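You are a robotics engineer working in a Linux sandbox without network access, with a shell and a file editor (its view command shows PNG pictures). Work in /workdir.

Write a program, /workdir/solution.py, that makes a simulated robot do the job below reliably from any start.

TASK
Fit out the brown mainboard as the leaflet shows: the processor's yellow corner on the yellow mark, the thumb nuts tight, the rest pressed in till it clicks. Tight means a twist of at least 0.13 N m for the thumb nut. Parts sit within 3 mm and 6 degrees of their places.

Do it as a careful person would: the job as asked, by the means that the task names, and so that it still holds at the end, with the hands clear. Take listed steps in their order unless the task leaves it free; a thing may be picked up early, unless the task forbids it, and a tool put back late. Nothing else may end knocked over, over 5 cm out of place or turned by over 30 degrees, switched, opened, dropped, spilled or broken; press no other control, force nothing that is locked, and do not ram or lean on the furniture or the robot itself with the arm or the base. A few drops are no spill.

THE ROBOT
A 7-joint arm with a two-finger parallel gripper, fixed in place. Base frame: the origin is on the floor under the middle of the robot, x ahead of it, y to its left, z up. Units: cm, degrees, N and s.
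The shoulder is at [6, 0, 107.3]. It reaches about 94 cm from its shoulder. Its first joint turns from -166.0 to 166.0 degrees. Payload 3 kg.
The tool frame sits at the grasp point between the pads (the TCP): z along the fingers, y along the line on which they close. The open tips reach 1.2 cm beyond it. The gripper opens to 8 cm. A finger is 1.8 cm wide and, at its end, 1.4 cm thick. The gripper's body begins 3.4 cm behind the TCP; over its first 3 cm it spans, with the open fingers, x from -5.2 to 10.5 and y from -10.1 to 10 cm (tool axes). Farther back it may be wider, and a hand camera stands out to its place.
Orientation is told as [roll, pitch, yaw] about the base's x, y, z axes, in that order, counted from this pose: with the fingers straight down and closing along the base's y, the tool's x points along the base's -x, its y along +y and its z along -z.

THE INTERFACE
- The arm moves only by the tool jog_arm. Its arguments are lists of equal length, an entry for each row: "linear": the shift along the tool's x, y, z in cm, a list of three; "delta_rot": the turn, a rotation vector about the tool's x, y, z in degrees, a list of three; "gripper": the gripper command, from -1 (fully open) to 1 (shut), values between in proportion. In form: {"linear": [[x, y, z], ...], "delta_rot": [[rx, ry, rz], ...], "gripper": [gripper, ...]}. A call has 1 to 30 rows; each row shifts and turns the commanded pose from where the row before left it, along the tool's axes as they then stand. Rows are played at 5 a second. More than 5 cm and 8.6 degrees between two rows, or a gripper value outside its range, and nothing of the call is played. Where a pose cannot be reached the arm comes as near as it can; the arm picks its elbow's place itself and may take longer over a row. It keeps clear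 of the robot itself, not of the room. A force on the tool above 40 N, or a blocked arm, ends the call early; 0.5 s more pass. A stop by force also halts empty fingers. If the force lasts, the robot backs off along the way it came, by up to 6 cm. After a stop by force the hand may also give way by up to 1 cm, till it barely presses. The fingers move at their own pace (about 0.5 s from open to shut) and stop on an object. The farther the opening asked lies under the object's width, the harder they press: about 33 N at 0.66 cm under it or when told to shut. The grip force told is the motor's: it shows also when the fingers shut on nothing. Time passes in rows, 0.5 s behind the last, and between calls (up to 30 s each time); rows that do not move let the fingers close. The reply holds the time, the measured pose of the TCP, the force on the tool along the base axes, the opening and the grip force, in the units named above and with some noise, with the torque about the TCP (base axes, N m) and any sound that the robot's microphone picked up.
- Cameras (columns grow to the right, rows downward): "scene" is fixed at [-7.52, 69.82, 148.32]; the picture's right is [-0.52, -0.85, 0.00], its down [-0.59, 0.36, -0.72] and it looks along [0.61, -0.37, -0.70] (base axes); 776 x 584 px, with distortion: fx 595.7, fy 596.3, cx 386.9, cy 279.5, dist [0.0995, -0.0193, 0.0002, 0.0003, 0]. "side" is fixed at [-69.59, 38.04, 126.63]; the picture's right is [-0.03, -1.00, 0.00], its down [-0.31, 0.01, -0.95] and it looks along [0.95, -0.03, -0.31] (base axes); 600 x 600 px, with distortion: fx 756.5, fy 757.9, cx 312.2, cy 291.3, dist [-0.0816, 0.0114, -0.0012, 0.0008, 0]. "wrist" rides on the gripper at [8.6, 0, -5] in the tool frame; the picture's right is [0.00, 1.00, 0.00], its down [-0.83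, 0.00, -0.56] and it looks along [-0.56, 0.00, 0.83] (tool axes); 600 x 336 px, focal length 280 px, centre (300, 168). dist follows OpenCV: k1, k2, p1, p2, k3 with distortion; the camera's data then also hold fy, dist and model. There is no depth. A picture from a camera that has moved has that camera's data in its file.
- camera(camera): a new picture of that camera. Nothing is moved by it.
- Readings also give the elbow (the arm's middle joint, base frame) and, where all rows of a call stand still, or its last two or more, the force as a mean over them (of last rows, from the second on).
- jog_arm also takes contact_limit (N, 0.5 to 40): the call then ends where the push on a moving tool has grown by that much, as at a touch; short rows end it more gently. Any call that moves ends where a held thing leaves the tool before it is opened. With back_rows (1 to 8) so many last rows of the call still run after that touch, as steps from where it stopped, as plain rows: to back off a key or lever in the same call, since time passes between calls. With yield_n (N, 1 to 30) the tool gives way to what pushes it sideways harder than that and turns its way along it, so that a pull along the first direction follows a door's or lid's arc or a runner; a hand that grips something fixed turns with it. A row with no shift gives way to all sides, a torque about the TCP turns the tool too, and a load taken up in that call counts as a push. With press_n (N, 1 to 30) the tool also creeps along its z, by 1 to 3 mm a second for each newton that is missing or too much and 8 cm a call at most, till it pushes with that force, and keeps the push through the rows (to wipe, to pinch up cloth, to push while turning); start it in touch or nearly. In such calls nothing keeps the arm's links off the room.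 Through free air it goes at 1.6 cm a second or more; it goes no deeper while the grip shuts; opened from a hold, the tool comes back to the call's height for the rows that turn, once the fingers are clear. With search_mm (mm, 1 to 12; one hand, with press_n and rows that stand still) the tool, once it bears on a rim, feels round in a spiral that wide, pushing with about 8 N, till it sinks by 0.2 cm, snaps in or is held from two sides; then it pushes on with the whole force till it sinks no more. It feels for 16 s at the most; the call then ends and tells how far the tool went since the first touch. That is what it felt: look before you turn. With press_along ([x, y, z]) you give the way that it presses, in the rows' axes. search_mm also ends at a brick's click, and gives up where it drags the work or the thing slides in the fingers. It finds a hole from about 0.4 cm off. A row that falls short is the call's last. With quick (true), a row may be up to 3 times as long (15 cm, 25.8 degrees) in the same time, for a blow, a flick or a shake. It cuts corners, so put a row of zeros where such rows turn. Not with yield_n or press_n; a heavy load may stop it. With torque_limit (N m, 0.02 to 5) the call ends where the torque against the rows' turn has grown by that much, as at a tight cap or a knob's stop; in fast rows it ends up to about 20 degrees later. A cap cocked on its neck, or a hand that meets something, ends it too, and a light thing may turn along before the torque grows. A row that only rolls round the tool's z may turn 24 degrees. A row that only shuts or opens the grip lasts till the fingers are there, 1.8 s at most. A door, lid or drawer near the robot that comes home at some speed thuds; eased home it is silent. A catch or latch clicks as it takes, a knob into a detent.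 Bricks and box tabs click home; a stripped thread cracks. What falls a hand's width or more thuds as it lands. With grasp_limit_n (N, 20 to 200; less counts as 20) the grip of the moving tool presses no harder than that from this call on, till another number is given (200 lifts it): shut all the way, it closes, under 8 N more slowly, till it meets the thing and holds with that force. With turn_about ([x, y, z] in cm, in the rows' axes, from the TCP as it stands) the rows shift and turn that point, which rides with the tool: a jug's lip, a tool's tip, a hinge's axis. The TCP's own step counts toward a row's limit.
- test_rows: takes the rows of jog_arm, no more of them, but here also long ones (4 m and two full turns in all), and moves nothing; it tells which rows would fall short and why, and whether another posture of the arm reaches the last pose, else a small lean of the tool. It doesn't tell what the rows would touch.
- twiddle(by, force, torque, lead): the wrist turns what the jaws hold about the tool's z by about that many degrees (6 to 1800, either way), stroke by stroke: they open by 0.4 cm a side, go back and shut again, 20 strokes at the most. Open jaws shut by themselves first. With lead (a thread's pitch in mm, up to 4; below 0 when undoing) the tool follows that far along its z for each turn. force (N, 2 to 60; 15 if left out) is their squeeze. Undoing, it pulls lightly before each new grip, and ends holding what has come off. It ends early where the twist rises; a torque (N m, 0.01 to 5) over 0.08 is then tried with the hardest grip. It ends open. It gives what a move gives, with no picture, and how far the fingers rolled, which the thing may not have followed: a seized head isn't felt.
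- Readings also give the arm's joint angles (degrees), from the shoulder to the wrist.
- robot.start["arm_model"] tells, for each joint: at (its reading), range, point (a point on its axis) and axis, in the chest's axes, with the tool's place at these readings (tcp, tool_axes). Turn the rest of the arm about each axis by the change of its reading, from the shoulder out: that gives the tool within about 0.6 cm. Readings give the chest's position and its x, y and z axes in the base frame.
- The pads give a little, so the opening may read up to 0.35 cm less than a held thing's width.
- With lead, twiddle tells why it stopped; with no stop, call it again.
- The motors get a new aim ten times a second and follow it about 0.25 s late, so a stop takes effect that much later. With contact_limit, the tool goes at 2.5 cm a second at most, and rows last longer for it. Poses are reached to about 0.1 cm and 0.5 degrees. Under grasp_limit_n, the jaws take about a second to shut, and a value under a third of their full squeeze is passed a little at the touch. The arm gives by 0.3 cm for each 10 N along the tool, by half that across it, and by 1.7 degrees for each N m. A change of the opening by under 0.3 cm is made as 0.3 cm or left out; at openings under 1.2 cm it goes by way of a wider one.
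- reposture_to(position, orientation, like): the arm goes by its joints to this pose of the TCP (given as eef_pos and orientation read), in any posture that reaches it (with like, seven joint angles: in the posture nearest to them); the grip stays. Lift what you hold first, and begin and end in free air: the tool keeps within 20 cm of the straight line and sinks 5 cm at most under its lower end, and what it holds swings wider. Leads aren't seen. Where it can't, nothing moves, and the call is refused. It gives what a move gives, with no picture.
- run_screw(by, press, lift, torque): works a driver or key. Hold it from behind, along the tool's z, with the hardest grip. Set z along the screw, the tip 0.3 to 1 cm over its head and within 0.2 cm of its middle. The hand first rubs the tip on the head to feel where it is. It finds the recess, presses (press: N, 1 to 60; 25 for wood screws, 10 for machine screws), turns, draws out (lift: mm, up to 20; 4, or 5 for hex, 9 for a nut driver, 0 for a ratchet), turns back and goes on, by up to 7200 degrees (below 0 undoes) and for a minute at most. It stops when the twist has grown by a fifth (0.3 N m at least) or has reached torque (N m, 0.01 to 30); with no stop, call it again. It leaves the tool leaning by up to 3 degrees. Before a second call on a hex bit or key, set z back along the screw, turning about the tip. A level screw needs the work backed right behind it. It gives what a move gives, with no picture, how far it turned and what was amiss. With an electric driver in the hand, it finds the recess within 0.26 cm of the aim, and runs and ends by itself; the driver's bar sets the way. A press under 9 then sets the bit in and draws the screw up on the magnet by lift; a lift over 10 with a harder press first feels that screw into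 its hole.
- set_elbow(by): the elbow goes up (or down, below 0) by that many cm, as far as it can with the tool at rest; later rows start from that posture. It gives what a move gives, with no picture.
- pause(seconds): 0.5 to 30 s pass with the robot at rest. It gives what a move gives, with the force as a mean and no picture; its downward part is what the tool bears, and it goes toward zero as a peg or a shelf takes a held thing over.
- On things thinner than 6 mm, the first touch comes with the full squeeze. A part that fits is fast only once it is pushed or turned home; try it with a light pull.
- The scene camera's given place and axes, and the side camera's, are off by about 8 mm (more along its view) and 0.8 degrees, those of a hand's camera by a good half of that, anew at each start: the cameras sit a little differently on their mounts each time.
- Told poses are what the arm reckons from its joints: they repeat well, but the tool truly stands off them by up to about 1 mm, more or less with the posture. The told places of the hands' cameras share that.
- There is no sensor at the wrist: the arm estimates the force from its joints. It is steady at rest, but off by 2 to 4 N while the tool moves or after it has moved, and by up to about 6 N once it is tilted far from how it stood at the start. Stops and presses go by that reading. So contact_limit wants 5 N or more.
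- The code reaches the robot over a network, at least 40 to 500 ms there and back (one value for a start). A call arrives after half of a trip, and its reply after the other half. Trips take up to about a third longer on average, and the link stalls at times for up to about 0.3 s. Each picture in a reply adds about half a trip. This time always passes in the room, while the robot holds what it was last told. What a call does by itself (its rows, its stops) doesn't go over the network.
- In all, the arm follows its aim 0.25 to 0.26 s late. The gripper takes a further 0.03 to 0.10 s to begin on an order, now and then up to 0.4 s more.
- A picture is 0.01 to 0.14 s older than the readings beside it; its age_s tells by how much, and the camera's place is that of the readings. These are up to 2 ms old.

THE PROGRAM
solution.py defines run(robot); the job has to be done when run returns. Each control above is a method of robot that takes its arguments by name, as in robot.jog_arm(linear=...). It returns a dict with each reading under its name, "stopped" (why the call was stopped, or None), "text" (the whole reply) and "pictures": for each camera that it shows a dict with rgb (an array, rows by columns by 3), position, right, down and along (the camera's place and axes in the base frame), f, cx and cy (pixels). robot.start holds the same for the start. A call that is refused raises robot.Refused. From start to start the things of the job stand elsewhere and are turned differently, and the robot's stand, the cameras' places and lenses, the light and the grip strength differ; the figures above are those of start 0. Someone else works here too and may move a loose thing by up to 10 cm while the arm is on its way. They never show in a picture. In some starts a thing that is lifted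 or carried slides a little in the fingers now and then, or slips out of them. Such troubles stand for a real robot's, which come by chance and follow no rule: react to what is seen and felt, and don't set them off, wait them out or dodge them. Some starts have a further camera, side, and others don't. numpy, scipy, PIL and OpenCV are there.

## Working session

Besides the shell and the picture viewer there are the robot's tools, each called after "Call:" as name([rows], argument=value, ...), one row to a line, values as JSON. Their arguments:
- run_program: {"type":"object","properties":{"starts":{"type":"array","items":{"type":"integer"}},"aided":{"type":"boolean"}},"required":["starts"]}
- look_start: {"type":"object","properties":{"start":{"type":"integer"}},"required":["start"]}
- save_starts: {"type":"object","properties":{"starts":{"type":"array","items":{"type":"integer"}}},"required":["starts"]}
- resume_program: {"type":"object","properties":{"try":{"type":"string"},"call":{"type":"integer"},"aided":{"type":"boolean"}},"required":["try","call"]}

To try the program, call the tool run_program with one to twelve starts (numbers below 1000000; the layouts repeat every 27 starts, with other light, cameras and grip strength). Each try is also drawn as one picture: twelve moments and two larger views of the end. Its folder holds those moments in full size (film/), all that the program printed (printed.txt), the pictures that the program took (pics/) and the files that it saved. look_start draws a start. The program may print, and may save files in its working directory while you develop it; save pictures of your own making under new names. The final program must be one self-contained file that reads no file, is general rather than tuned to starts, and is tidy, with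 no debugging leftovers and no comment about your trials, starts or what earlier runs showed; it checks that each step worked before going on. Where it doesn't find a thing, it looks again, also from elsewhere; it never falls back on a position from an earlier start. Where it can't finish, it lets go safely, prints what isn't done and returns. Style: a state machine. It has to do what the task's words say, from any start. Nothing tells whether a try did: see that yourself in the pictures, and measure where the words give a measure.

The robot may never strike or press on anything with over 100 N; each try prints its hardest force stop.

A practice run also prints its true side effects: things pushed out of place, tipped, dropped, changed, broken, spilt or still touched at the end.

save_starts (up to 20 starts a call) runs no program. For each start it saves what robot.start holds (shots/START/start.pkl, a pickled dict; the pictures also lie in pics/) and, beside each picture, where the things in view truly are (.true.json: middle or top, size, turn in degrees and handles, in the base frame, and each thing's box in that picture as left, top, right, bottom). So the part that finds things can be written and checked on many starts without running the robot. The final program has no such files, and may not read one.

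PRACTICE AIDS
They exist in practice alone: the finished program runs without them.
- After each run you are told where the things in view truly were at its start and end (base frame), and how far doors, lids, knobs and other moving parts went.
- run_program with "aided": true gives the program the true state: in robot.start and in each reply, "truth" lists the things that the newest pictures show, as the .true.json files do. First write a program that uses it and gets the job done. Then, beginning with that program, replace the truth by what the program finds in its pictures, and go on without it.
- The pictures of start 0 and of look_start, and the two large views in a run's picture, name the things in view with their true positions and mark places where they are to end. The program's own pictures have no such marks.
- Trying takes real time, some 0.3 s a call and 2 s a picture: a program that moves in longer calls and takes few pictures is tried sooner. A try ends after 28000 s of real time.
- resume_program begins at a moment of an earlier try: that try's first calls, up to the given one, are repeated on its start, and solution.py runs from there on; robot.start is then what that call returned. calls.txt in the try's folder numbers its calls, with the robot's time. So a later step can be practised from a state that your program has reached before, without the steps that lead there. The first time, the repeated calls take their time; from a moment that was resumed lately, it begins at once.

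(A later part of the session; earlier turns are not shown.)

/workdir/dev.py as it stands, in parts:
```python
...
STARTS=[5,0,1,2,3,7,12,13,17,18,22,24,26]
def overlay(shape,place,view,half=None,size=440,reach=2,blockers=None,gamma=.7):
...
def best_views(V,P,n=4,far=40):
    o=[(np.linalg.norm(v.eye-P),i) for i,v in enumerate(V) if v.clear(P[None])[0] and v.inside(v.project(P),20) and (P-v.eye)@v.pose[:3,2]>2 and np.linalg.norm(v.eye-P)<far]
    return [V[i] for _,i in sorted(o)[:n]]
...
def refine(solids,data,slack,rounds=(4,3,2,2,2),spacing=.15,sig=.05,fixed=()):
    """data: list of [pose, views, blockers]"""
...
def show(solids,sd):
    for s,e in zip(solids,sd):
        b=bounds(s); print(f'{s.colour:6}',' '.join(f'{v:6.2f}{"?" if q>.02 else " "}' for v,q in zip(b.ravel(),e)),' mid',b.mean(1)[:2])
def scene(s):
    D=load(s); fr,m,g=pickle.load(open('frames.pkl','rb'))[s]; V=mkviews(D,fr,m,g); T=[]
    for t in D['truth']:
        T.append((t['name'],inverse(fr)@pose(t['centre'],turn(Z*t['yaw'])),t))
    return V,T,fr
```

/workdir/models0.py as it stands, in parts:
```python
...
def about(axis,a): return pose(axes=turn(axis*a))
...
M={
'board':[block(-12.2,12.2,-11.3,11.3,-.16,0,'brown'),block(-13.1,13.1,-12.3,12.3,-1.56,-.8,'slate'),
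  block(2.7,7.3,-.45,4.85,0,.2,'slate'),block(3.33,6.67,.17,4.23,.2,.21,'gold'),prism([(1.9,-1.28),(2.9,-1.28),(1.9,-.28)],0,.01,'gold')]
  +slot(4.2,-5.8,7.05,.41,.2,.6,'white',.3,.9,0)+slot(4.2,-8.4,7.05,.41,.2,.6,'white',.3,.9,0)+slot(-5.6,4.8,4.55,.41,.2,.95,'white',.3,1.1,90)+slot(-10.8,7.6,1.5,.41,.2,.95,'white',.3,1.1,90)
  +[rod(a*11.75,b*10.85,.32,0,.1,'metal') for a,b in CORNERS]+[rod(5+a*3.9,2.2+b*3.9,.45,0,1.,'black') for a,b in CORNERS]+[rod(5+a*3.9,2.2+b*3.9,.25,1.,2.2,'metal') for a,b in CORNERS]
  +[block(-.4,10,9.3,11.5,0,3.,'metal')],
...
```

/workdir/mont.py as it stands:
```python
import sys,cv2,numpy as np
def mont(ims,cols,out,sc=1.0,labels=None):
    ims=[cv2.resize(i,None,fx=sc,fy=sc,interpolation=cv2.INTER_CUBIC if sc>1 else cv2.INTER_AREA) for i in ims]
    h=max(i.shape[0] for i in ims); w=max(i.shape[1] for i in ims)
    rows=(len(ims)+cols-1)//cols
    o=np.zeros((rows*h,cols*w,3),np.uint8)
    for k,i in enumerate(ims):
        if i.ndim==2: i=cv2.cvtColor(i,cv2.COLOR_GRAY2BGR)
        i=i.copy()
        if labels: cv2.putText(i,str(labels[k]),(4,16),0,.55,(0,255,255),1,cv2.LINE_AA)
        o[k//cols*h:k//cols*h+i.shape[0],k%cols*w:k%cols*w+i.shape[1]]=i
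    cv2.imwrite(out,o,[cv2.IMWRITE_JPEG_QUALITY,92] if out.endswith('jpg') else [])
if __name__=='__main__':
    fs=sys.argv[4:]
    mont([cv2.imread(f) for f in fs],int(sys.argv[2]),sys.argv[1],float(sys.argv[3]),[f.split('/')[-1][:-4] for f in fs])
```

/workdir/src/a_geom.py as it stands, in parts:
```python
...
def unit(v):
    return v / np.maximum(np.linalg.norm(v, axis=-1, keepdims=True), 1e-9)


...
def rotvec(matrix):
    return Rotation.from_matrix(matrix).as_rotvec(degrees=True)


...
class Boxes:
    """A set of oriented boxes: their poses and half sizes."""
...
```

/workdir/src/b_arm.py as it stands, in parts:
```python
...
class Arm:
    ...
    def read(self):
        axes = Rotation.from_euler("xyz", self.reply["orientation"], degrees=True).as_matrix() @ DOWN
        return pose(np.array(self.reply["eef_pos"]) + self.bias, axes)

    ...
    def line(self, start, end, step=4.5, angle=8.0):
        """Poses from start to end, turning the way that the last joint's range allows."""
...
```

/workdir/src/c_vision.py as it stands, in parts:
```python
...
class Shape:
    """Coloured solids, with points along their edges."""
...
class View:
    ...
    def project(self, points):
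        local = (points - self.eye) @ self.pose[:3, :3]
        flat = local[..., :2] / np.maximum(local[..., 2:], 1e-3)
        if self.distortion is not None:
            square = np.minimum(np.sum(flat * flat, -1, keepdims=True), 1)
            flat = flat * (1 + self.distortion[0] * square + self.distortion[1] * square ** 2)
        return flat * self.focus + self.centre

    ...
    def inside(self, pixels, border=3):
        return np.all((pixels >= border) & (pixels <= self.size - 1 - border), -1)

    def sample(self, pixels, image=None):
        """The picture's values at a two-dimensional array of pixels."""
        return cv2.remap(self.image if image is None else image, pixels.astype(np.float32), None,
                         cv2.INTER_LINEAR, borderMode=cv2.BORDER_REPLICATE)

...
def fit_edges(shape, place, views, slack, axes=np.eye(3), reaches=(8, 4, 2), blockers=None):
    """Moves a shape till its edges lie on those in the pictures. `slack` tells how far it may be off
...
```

```bash
cd /workdir && cat > t5.py <<'E'
from dev import *
exec(open('models0.py').read())
names=sys.argv[1:]
data={n:[] for n in names}
for s in [5,22,24,2,3,7,26,13]:
    V,T,fr=scene(s)
    for i,(n,P,t) in enumerate(T):
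        if n not in names: continue
        W=best_views(V,P[:3,3],5 if s!=5 else 9,26)
        if len(W)<2: continue
        bl=Boxes(np.array([q[1] for j,q in enumerate(T) if j!=i and q[2]['tilt']==0]),np.array([q[2]['size'] for j,q in enumerate(T) if j!=i and q[2]['tilt']==0])/2)
        sh=Shape(M[n])
        if t['tilt']>3:
            if abs(t['tilt']-90)>13: continue
            fs=[fit_edges(sh,P@about(Z,a)@about(Y,b),W,[.3,.3,.3,9,9,9],blockers=bl) for a in(0,90,180,270) for b in(90,-90)]
            f=max(fs,key=lambda f:f.support)
        else: f=fit_edges(sh,P,W,[.2,.2,.2,2,2,3],blockers=bl,reaches=(4,2))
        data[n].append([f.pose,W,bl,P,s])
    del V
import json
for n in names:
    S,sd=refine(M[n],data[n],[.2,.2,.2,.5,.5,2]); print(n,len(data[n])); show(S,sd)
    e=np.array([(d[3][:3,3]-d[0][:3,3])@d[0][:3,:3] for d in data[n]]); print('  truth centre in model',np.median(e,0),e.std(0), 'yaw',np.round([rotvec(d[3][:3,:3].T@d[0][:3,:3])[2] for d in data[n]],1)[:8])
    sh=Shape(S); ims=[overlay(sh,d[0],v,blockers=d[2]) for d in data[n][:3] for v in d[1][:2]][:4]
    cv2.imwrite(f'view/m_{n[:4]}{len(n)}.png',np.hstack(ims))
E
export OMP_NUM_THREADS=1 OPENBLAS_NUM_THREADS=1
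(python t5.py processor "finned cooler" "orange fan" "thumb nut" "memory stick" > view/o1.txt 2>&1 &  python t5.py "graphics card" "network card" "blue drive" "square heat sink" "narrow heat sink" "coin cell" > view/o2.txt 2>&1; wait); cat view/o1.txt view/o2.txt; ls view/m_*
```

```text
processor 8
green   -1.89?   1.89?  -2.26?   2.29?  -0.21?  -0.19?  mid [0.    0.018]
metal   -1.65?   1.64?  -1.96?   1.94?   0.17?   0.17?  mid [-0.002 -0.009]
gold    -1.62?  -0.33?  -1.96?  -0.71?   0.20?   0.21?  mid [-0.973 -1.333]
  truth centre in model [ 0.009  0.048 -0.06 ] [0.09  0.06  0.061] yaw [-0.1 -0.2  0.2  0.1  0.2 -0.   0.4  0.5]
finned cooler 8
metal   -2.78    2.81   -2.88    2.92   -1.38    0.72   mid [0.019 0.022]
metal   -4.60   -3.16   -4.62   -3.19   -1.33   -1.30   mid [-3.88  -3.908]
metal   -4.63   -3.19    3.17    4.60   -1.33   -1.33   mid [-3.907  3.884]
metal    3.21    4.64   -4.60   -3.16   -1.32   -1.31   mid [ 3.922 -3.88 ]
metal    3.17    4.59    3.20    4.64   -1.34   -1.34   mid [3.879 3.92 ]
slate   -4.16   -3.60   -4.19   -3.63   -1.31   -1.30   mid [-3.883 -3.911]
slate   -4.19   -3.65    3.61    4.16   -1.32?  -1.31   mid [-3.917  3.887]
slate    3.64?   4.19?  -4.16?  -3.60?  -1.32?  -1.31?  mid [ 3.918 -3.88 ]
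slate    3.60    4.16    3.65    4.20   -1.33?  -1.32   mid [3.881 3.924]
metal    1.19?   3.75?   1.08?   3.85?  -1.56   -1.36   mid [2.466 2.465]
metal   -3.78?  -1.21?   1.06?   3.81?  -1.49   -1.31?  mid [-2.493  2.434]
metal   -3.83?  -1.15?  -3.83   -1.14?  -1.52   -1.33   mid [-2.488 -2.488]
metal    1.10?   3.88?  -3.85?  -1.14?  -1.49   -1.30   mid [ 2.488 -2.495]
black   -2.53   -2.22   -2.52   -2.29    0.74    1.25   mid [-2.375 -2.406]
black   -2.54   -2.29    2.25    2.53    0.75    1.20   mid [-2.413  2.388]
black    2.26    2.54   -2.51   -2.26    0.75    1.23   mid [ 2.399 -2.385]
black    2.25    2.52    2.30    2.55    0.73    1.20   mid [2.384 2.423]
  truth centre in model [ 0.007  0.    -0.287] [0.086 0.079 0.051] yaw [-0.3 -0.2 -0.1 -0.  -0.3 -0.3 -0.2 -0.1]
orange fan 8
black   -2.90?   2.90?  -2.90?   2.90?  -0.69?   0.69?  mid [0.    0.001]
orange  -2.40?   2.40?  -2.40?   2.40?   0.70?   0.70?  mid [0. 0.]
orange  -1.00?   1.00?  -1.00?   1.00?   0.70?   0.71?  mid [0. 0.]
  truth centre in model [-0.037  0.002 -0.004] [0.062 0.09  0.054] yaw [-0.4 -0.1  0.3 -0.   0.1 -0.2 -0.3  0.2]
thumb nut 30
gold    -0.87?   0.89?  -0.89?   0.88?   0.64?   1.85?  mid [ 0.006 -0.002]
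gold    -0.47?   0.46?  -0.47?   0.47?  -1.88?   0.55?  mid [-0.003  0.003]
  truth centre in model [-0.031 -0.035  0.033] [0.074 0.072 0.066] yaw [-0.4 -0.8  1.8  1.3  0.3 -1.4  1.7 -2.9]
memory stick 16
red     -6.48?   6.53?  -0.32?   0.26?  -0.81?   1.81?  mid [ 0.027 -0.032]
black   -6.72?   6.68?  -0.08?   0.08?  -1.22?  -0.78?  mid [-0.02   0.002]
gold    -6.80?   6.76?   0.05?   0.05?  -1.89?  -1.28?  mid [-0.021  0.049]
white   -0.51?   5.51?  -0.31?  -0.30?  -0.29?   1.32?  mid [ 2.502 -0.304]
  truth centre in model [ 0.089 -0.012  0.027] [0.089 0.093 0.068] yaw [-0.1 -0.1 -0.4 -0.1  0.3  0.1  0.1 -0.2]
graphics card 6
navy     0.70    0.90   -7.32    7.25   -2.30    3.03   mid [ 0.802 -0.034]
white   -0.77    0.71?  -6.10    6.03   -2.00    2.75   mid [-0.03  -0.037]
metal   -0.59    0.90?   7.27    7.27   -2.29?   3.45   mid [0.152 7.268]
gold     0.50?   0.75?  -2.52?   5.73?  -3.49?  -2.42?  mid [0.626 1.601]
slate   -0.84   -0.78   -2.61    1.58   -1.71    2.48   mid [-0.812 -0.512]
  truth centre in model [0.076 0.134 0.027] [0.196 0.096 0.147] yaw [   0.     0.2    0.4 -114.2  -67.4    0.3]
network card 7
green    0.58    0.73   -2.98    2.84   -1.68    2.46   mid [ 0.656 -0.068]
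black   -0.23    0.55   -2.06    0.32   -0.33    2.05   mid [ 0.16  -0.872]
metal   -0.62    0.52?   0.84    2.85?  -0.54    1.06   mid [-0.052  1.841]
metal   -0.73    0.77?   2.82    2.93   -1.67    2.87   mid [0.022 2.876]
gold     0.61?   0.71?  -0.97    1.23   -2.72   -1.60?  mid [0.657 0.129]
  truth centre in model [ 0.026 -0.035  0.051] [0.08  0.076 0.074] yaw [  0.1 -69.2  63.7 -69.  -68.5 -70.  -68.1]
blue drive 6
black   -1.07?   1.08?  -3.95?   4.02?  -0.61?  -0.41?  mid [0.007 0.036]
blue    -1.09?   1.07?  -3.94?   3.23?  -0.41?   0.51?  mid [-0.006 -0.356]
gold    -1.00?   1.00?   3.29?   4.06?  -0.48?  -0.47?  mid [-0.001  3.673]
  truth centre in model [-0.021  0.061 -0.073] [0.09 0.09 0.08] yaw [0.3 0.2 0.1 0.4 0.4 0.9]
square heat sink 8
teal    -1.86?   1.87?  -1.88?   1.88?  -0.71?   0.76?  mid [0.003 0.   ]
  truth centre in model [ 0.003  0.034 -0.003] [0.043 0.096 0.087] yaw [-0.4  0.3  0.6 -0.3  0.6  0.5 -0.2  0.4]
narrow heat sink 7
teal    -0.65?   0.64?  -2.28?   2.28?  -0.94?   1.00?  mid [-0.006 -0.003]
  truth centre in model [0.007 0.117 0.002] [0.071 0.075 0.156] yaw [  -0.6    1.  -116.4   -0.5   -0.4   -0.6    0.6]
coin cell 7
metal   -1.00?   1.00?  -0.15?   0.15?  -0.96?   0.98?  mid [-0.001  0.001]
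  truth centre in model [-0.061 -0.03   0.026] [0.119 0.076 0.089] yaw [ 0.3 -0.6  0.5 -2.1 -0.8 -3.2 -0.2]
view/m_blue10.png
view/m_coin9.png
view/m_finn13.png
view/m_grap13.png
view/m_memo12.png
view/m_narr16.png
view/m_netw12.png
view/m_oran10.png
view/m_proc9.png
view/m_squa16.png
view/m_thum9.png
```

```bash
cd /workdir && python - <<'E'
import cv2,glob,numpy as np
fs=sorted(glob.glob('view/m_*')); ims=[cv2.imread(f)[:,:880] for f in fs]
from mont import mont
mont(ims,2,'view/a.jpg',1.0)
E
```

```text
(no output)
```

View /workdir/view/a.jpg

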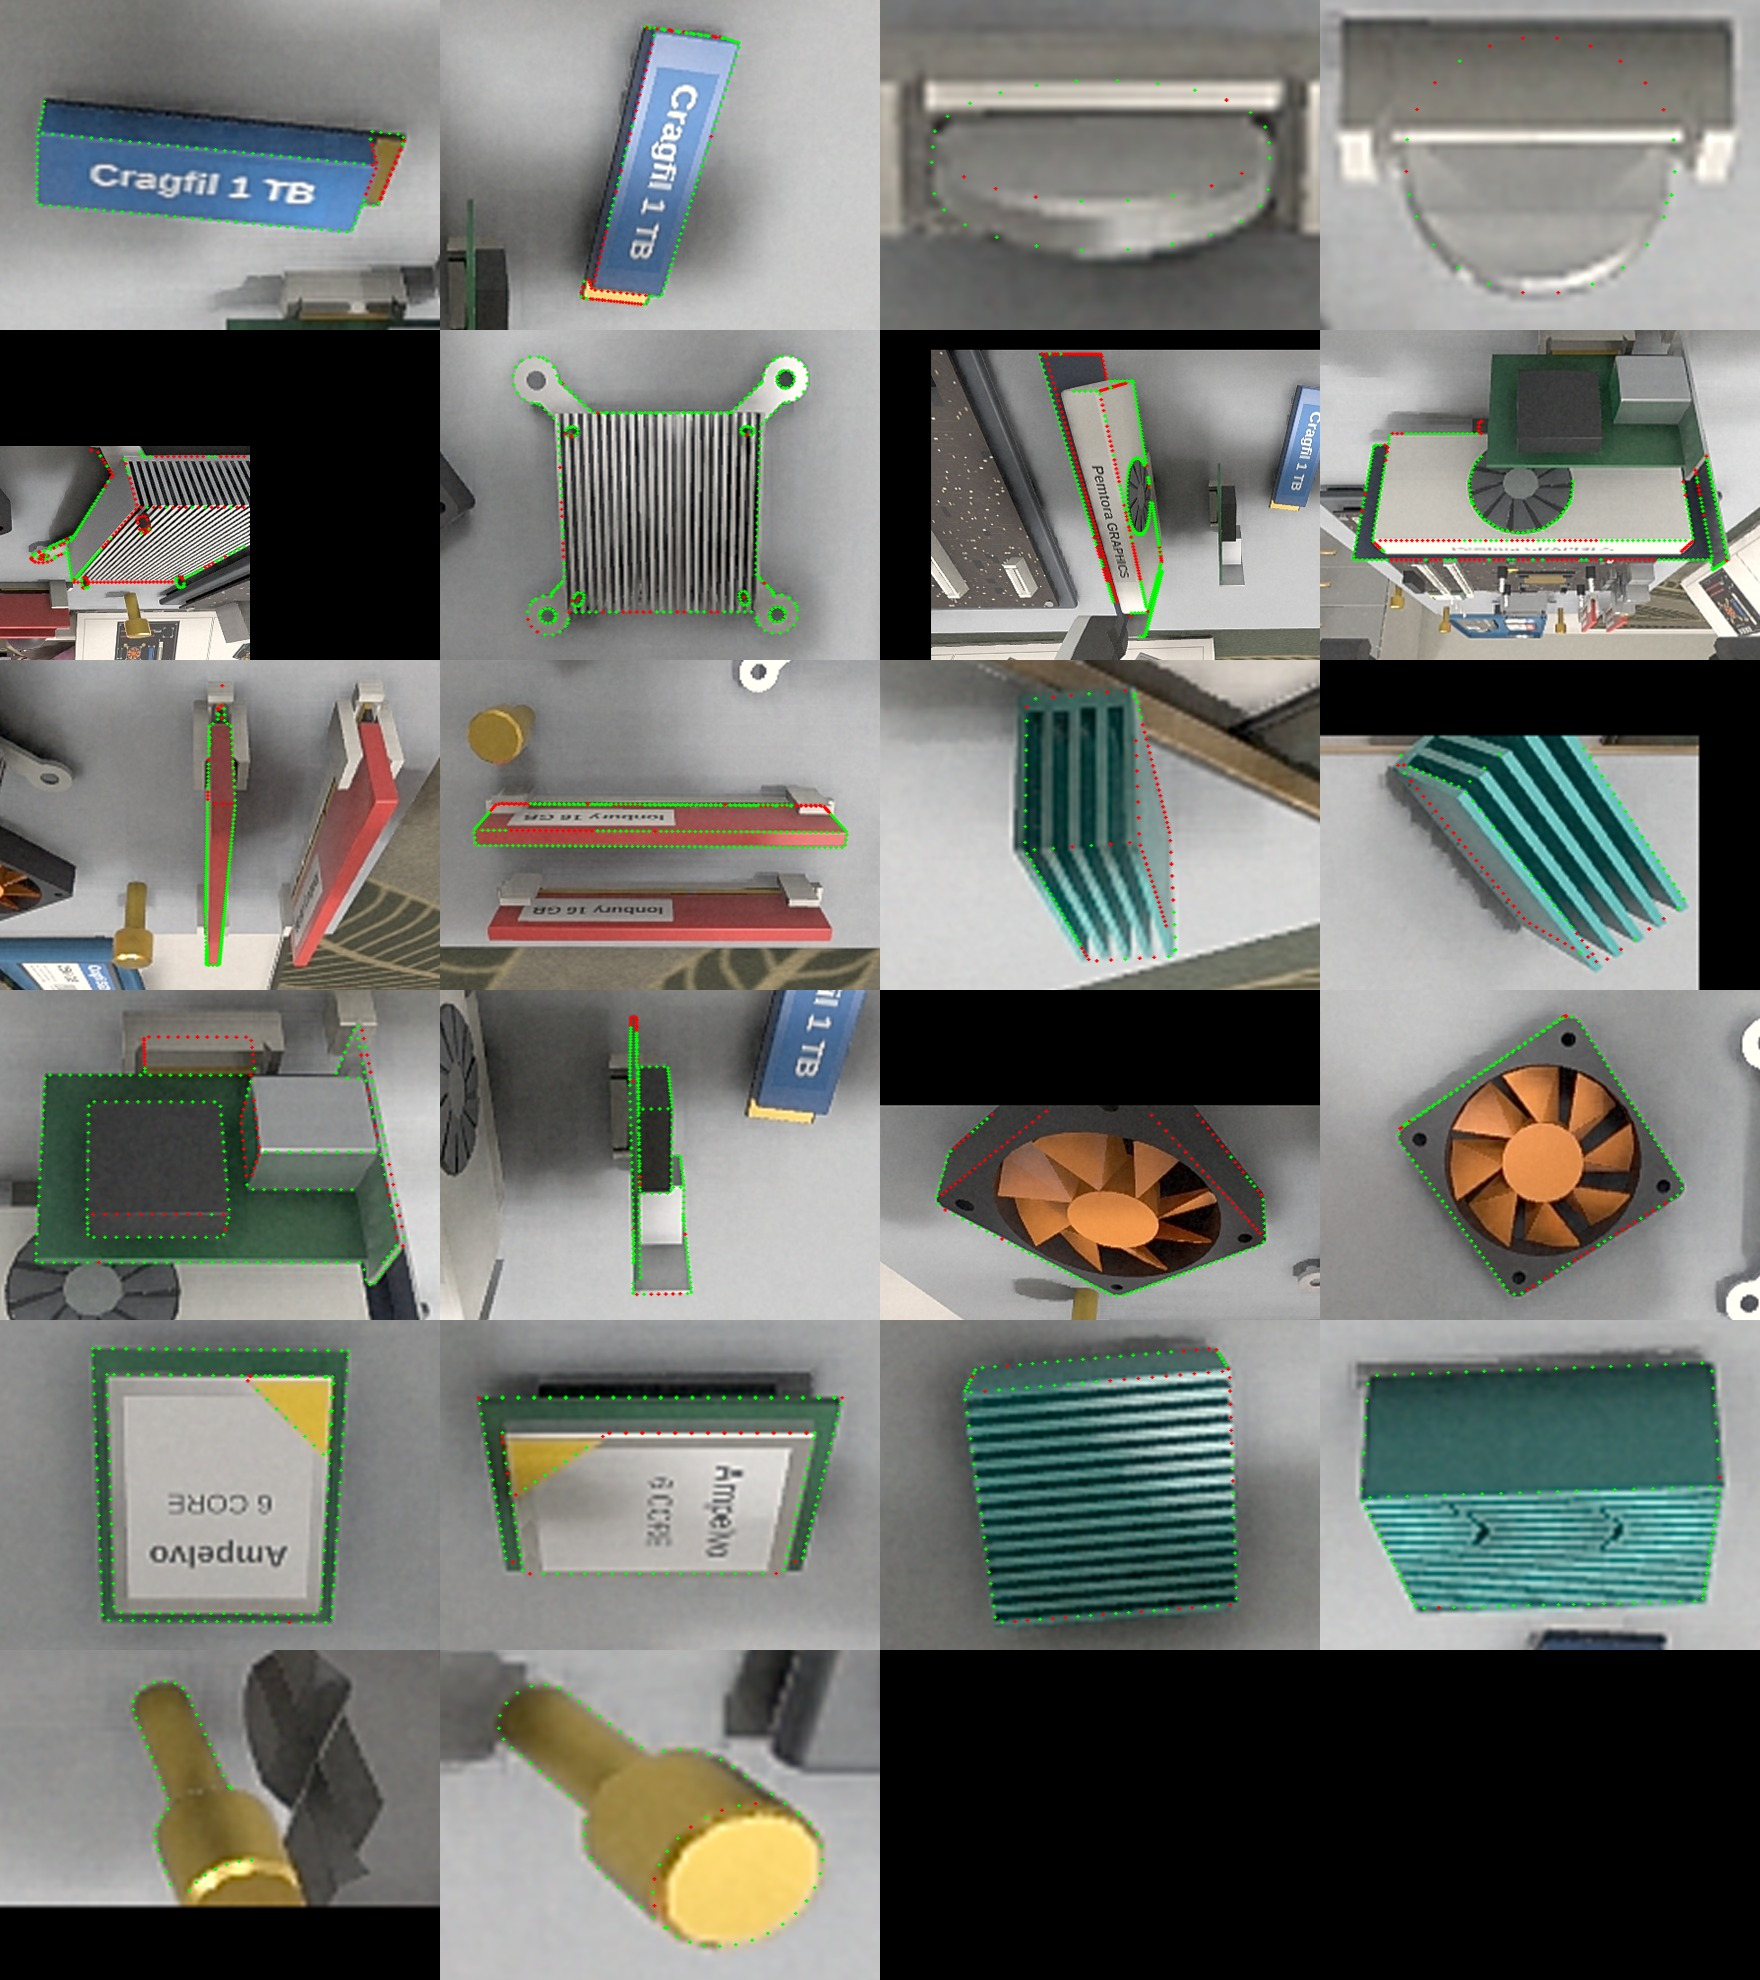

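```bash
cd /workdir && cat >> dev.py <<'E'
def cut(V,ax,val,box,s,grid=1,gamma=.7):
    a,b=np.meshgrid(np.arange(box[0],box[1],s),np.arange(box[3],box[2],-s)); f=np.full_like(a,val)
    P=np.dstack({2:[a,b,f],1:[a,f,b],0:[f,a,b]}[ax]); st=[]
    for v in V:
        uv=v.project(P); o=v.sample(uv); bad=~v.inside(uv,0)|((uv[...,1]>258)&(np.abs(np.abs(uv[...,0]-300)-165)<80))
        o[bad]=np.nan; st.append(o)
    import warnings; warnings.simplefilter('ignore')
    o=np.nan_to_num(np.nanmedian(st,0)); o=np.clip(255*(np.clip(o,0,255)/255)**gamma,0,255).astype(np.uint8)[:,:,::-1].copy(); g=o.copy()
    for t in np.arange(np.ceil(box[0]/grid)*grid,box[1],grid):
        x=int(round((t-box[0])/s)); cv2.line(g,(x,0),(x,9999),(0,255,255),1); cv2.putText(o,f'{t:g}',(x+2,o.shape[0]-4),0,.4,(0,0,255),1)
    for t in np.arange(np.ceil(box[2]/grid)*grid,box[3],grid):
        y=int(round((box[3]-t)/s)); cv2.line(g,(0,y),(9999,y),(0,255,255),1); cv2.putText(o,f'{t:g}',(2,y-2),0,.4,(0,0,255),1)
    return cv2.addWeighted(o,.75,g,.25,0)
E
cat > t6.py <<'E'
from dev import *
ims=[]
for s in STARTS:
    V,T,fr=scene(s)
    print(s,[(n[:4],P[:3,3].round(1).tolist()) for n,P,t in T if n in('processor','coin cell','memory stick','graphics card')],fr[2,3].round(2))
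    if s in(26,1,18): ims.append(cut([v for v in V if v.tag in('L','R') or v is V[0]],2,-1.56,(-50,50,-22,24),.0555,5))
mont(ims,1,'view/a.jpg')
E
python t6.py
```

```text
5 [('proc', [17.9, -9.4, -0.6]), ('memo', [28.9, 9.3, 0.2]), ('memo', [28.9, 13.4, 0.2]), ('grap', [-20.4, 0.8, 1.8]), ('coin', [-23.1, -10.1, -0.6])] 75.02
0 [('proc', [17.9, -9.6, -0.6]), ('memo', [28.9, 9.1, 0.2]), ('memo', [29.0, 13.2, 0.2]), ('grap', [-20.4, 0.8, 1.8]), ('coin', [-23.2, -10.0, -0.6])] 75.0
1 [('proc', [18.1, -9.4, -0.5]), ('memo', [29.0, 9.5, 0.3]), ('memo', [28.9, 13.5, 0.3]), ('grap', [-20.4, 8.6, 0.7]), ('coin', [-22.9, -10.0, -0.5])] 74.9
2 [('proc', [18.1, -9.5, -0.6]), ('memo', [29.1, 9.3, 0.2]), ('memo', [29.1, 13.2, 0.2]), ('grap', [-20.2, 1.0, 1.8]), ('coin', [-22.9, -9.9, -0.6])] 75.01
3 [('proc', [17.9, -9.5, -0.5]), ('memo', [29.0, 9.2, 0.3]), ('memo', [29.0, 13.3, 0.3]), ('grap', [-20.3, 1.1, 1.9]), ('coin', [-23.1, -9.7, -0.5])] 74.87
7 [('proc', [17.9, -9.5, -0.6]), ('memo', [28.9, 9.3, 0.2]), ('memo', [28.9, 13.2, 0.2]), ('grap', [-21.8, 5.2, 0.4]), ('coin', [-23.1, -10.0, -0.6])] 74.99
12 [('proc', [17.9, -9.5, -0.6]), ('memo', [29.0, 9.3, 0.2]), ('memo', [28.9, 13.3, 0.2]), ('grap', [-21.7, 6.9, 0.5]), ('coin', [-23.2, -9.9, -0.6])] 74.97
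13 [('proc', [17.9, -9.6, -0.6]), ('memo', [29.0, 9.1, 0.2]), ('memo', [29.1, 13.1, 0.2]), ('grap', [-20.2, 0.9, 1.8]), ('coin', [-23.1, -9.9, -0.6])] 75.04
17 [('proc', [18.0, -9.5, -0.5]), ('memo', [29.1, 9.3, 0.3]), ('memo', [29.1, 13.3, 0.3]), ('grap', [-21.4, 2.6, 2.0]), ('coin', [-22.9, -9.9, -0.5])] 74.91
18 [('proc', [18.1, -9.4, -0.6]), ('memo', [29.0, 9.4, 0.2]), ('memo', [29.0, 13.5, 0.2]), ('grap', [-20.3, 0.8, 1.8]), ('coin', [-22.9, -10.1, -0.6])] 74.99
22 [('proc', [18.0, -9.5, -0.6]), ('memo', [29.0, 9.4, 0.2]), ('memo', [29.0, 13.3, 0.2]), ('grap', [-20.4, -8.2, 0.3]), ('coin', [-23.1, -10.0, -0.6])] 74.99
24 [('proc', [18.1, -9.6, -0.6]), ('memo', [29.2, 9.1, 0.2]), ('memo', [29.1, 13.2, 0.2]), ('grap', [-21.3, -8.5, 0.6]), ('coin', [-23.0, -10.0, -0.6])] 75.0
26 [('proc', [18.1, -9.6, -0.6]), ('memo', [29.1, 9.1, 0.2]), ('memo', [29.2, 13.2, 0.2]), ('grap', [-19.8, -6.7, -0.8]), ('coin', [-22.9, -10.0, -0.6])] 75.02
```

View /workdir/view/a.jpg

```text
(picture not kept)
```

```bash
cd /workdir && cat > t7.py <<'E'
from dev import *
V,T,fr=scene(26); W=[v for v in V if v.tag in('L','graphics card','narrow heat sink','coin cell','blue drive')]
V5,T,fr=scene(5)
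def crop(v,P,r,size=440):
    P=np.array(P,float); a=unit(P-v.eye); rt=unit(np.cross(a,Z)); dn=np.cross(a,rt)
    x,y=np.meshgrid(np.linspace(-r,r,size),np.linspace(-r*.75,r*.75,size*3//4))
    return (255*np.clip(v.sample(v.project(P+x[...,None]*rt+y[...,None]*dn))/255,0,1)**.7).astype(np.uint8)[:,:,::-1].copy()
ims=[crop(v,[-22.5,3,-1],6.5) for v in best_views(V,np.array([-22.5,3,-1]),4)]
ims+=[crop(v,[5,10,1.5],7.5) for v in best_views(V5,np.array([5,10,1.5]),4)]
ims+=[crop(v,[-10.8,7.7,.5],2.6) for v in best_views(V5,np.array([-10.8,7.7,.5]),2)]+[crop(v,[-4.2,-7.8,.5],2.6) for v in best_views(V5,np.array([-4.2,-7.8,.5]),2)]
mont(ims,4,'view/a.jpg')
mont([cut(W,2,-.65,(-28,-17,-4,9),.02),cut([V5[i] for i in range(21)],2,3.2,(-2,12,6,13),.016)],2,'view/b.jpg')
E
python t7.py
```

```text
(no output)
```

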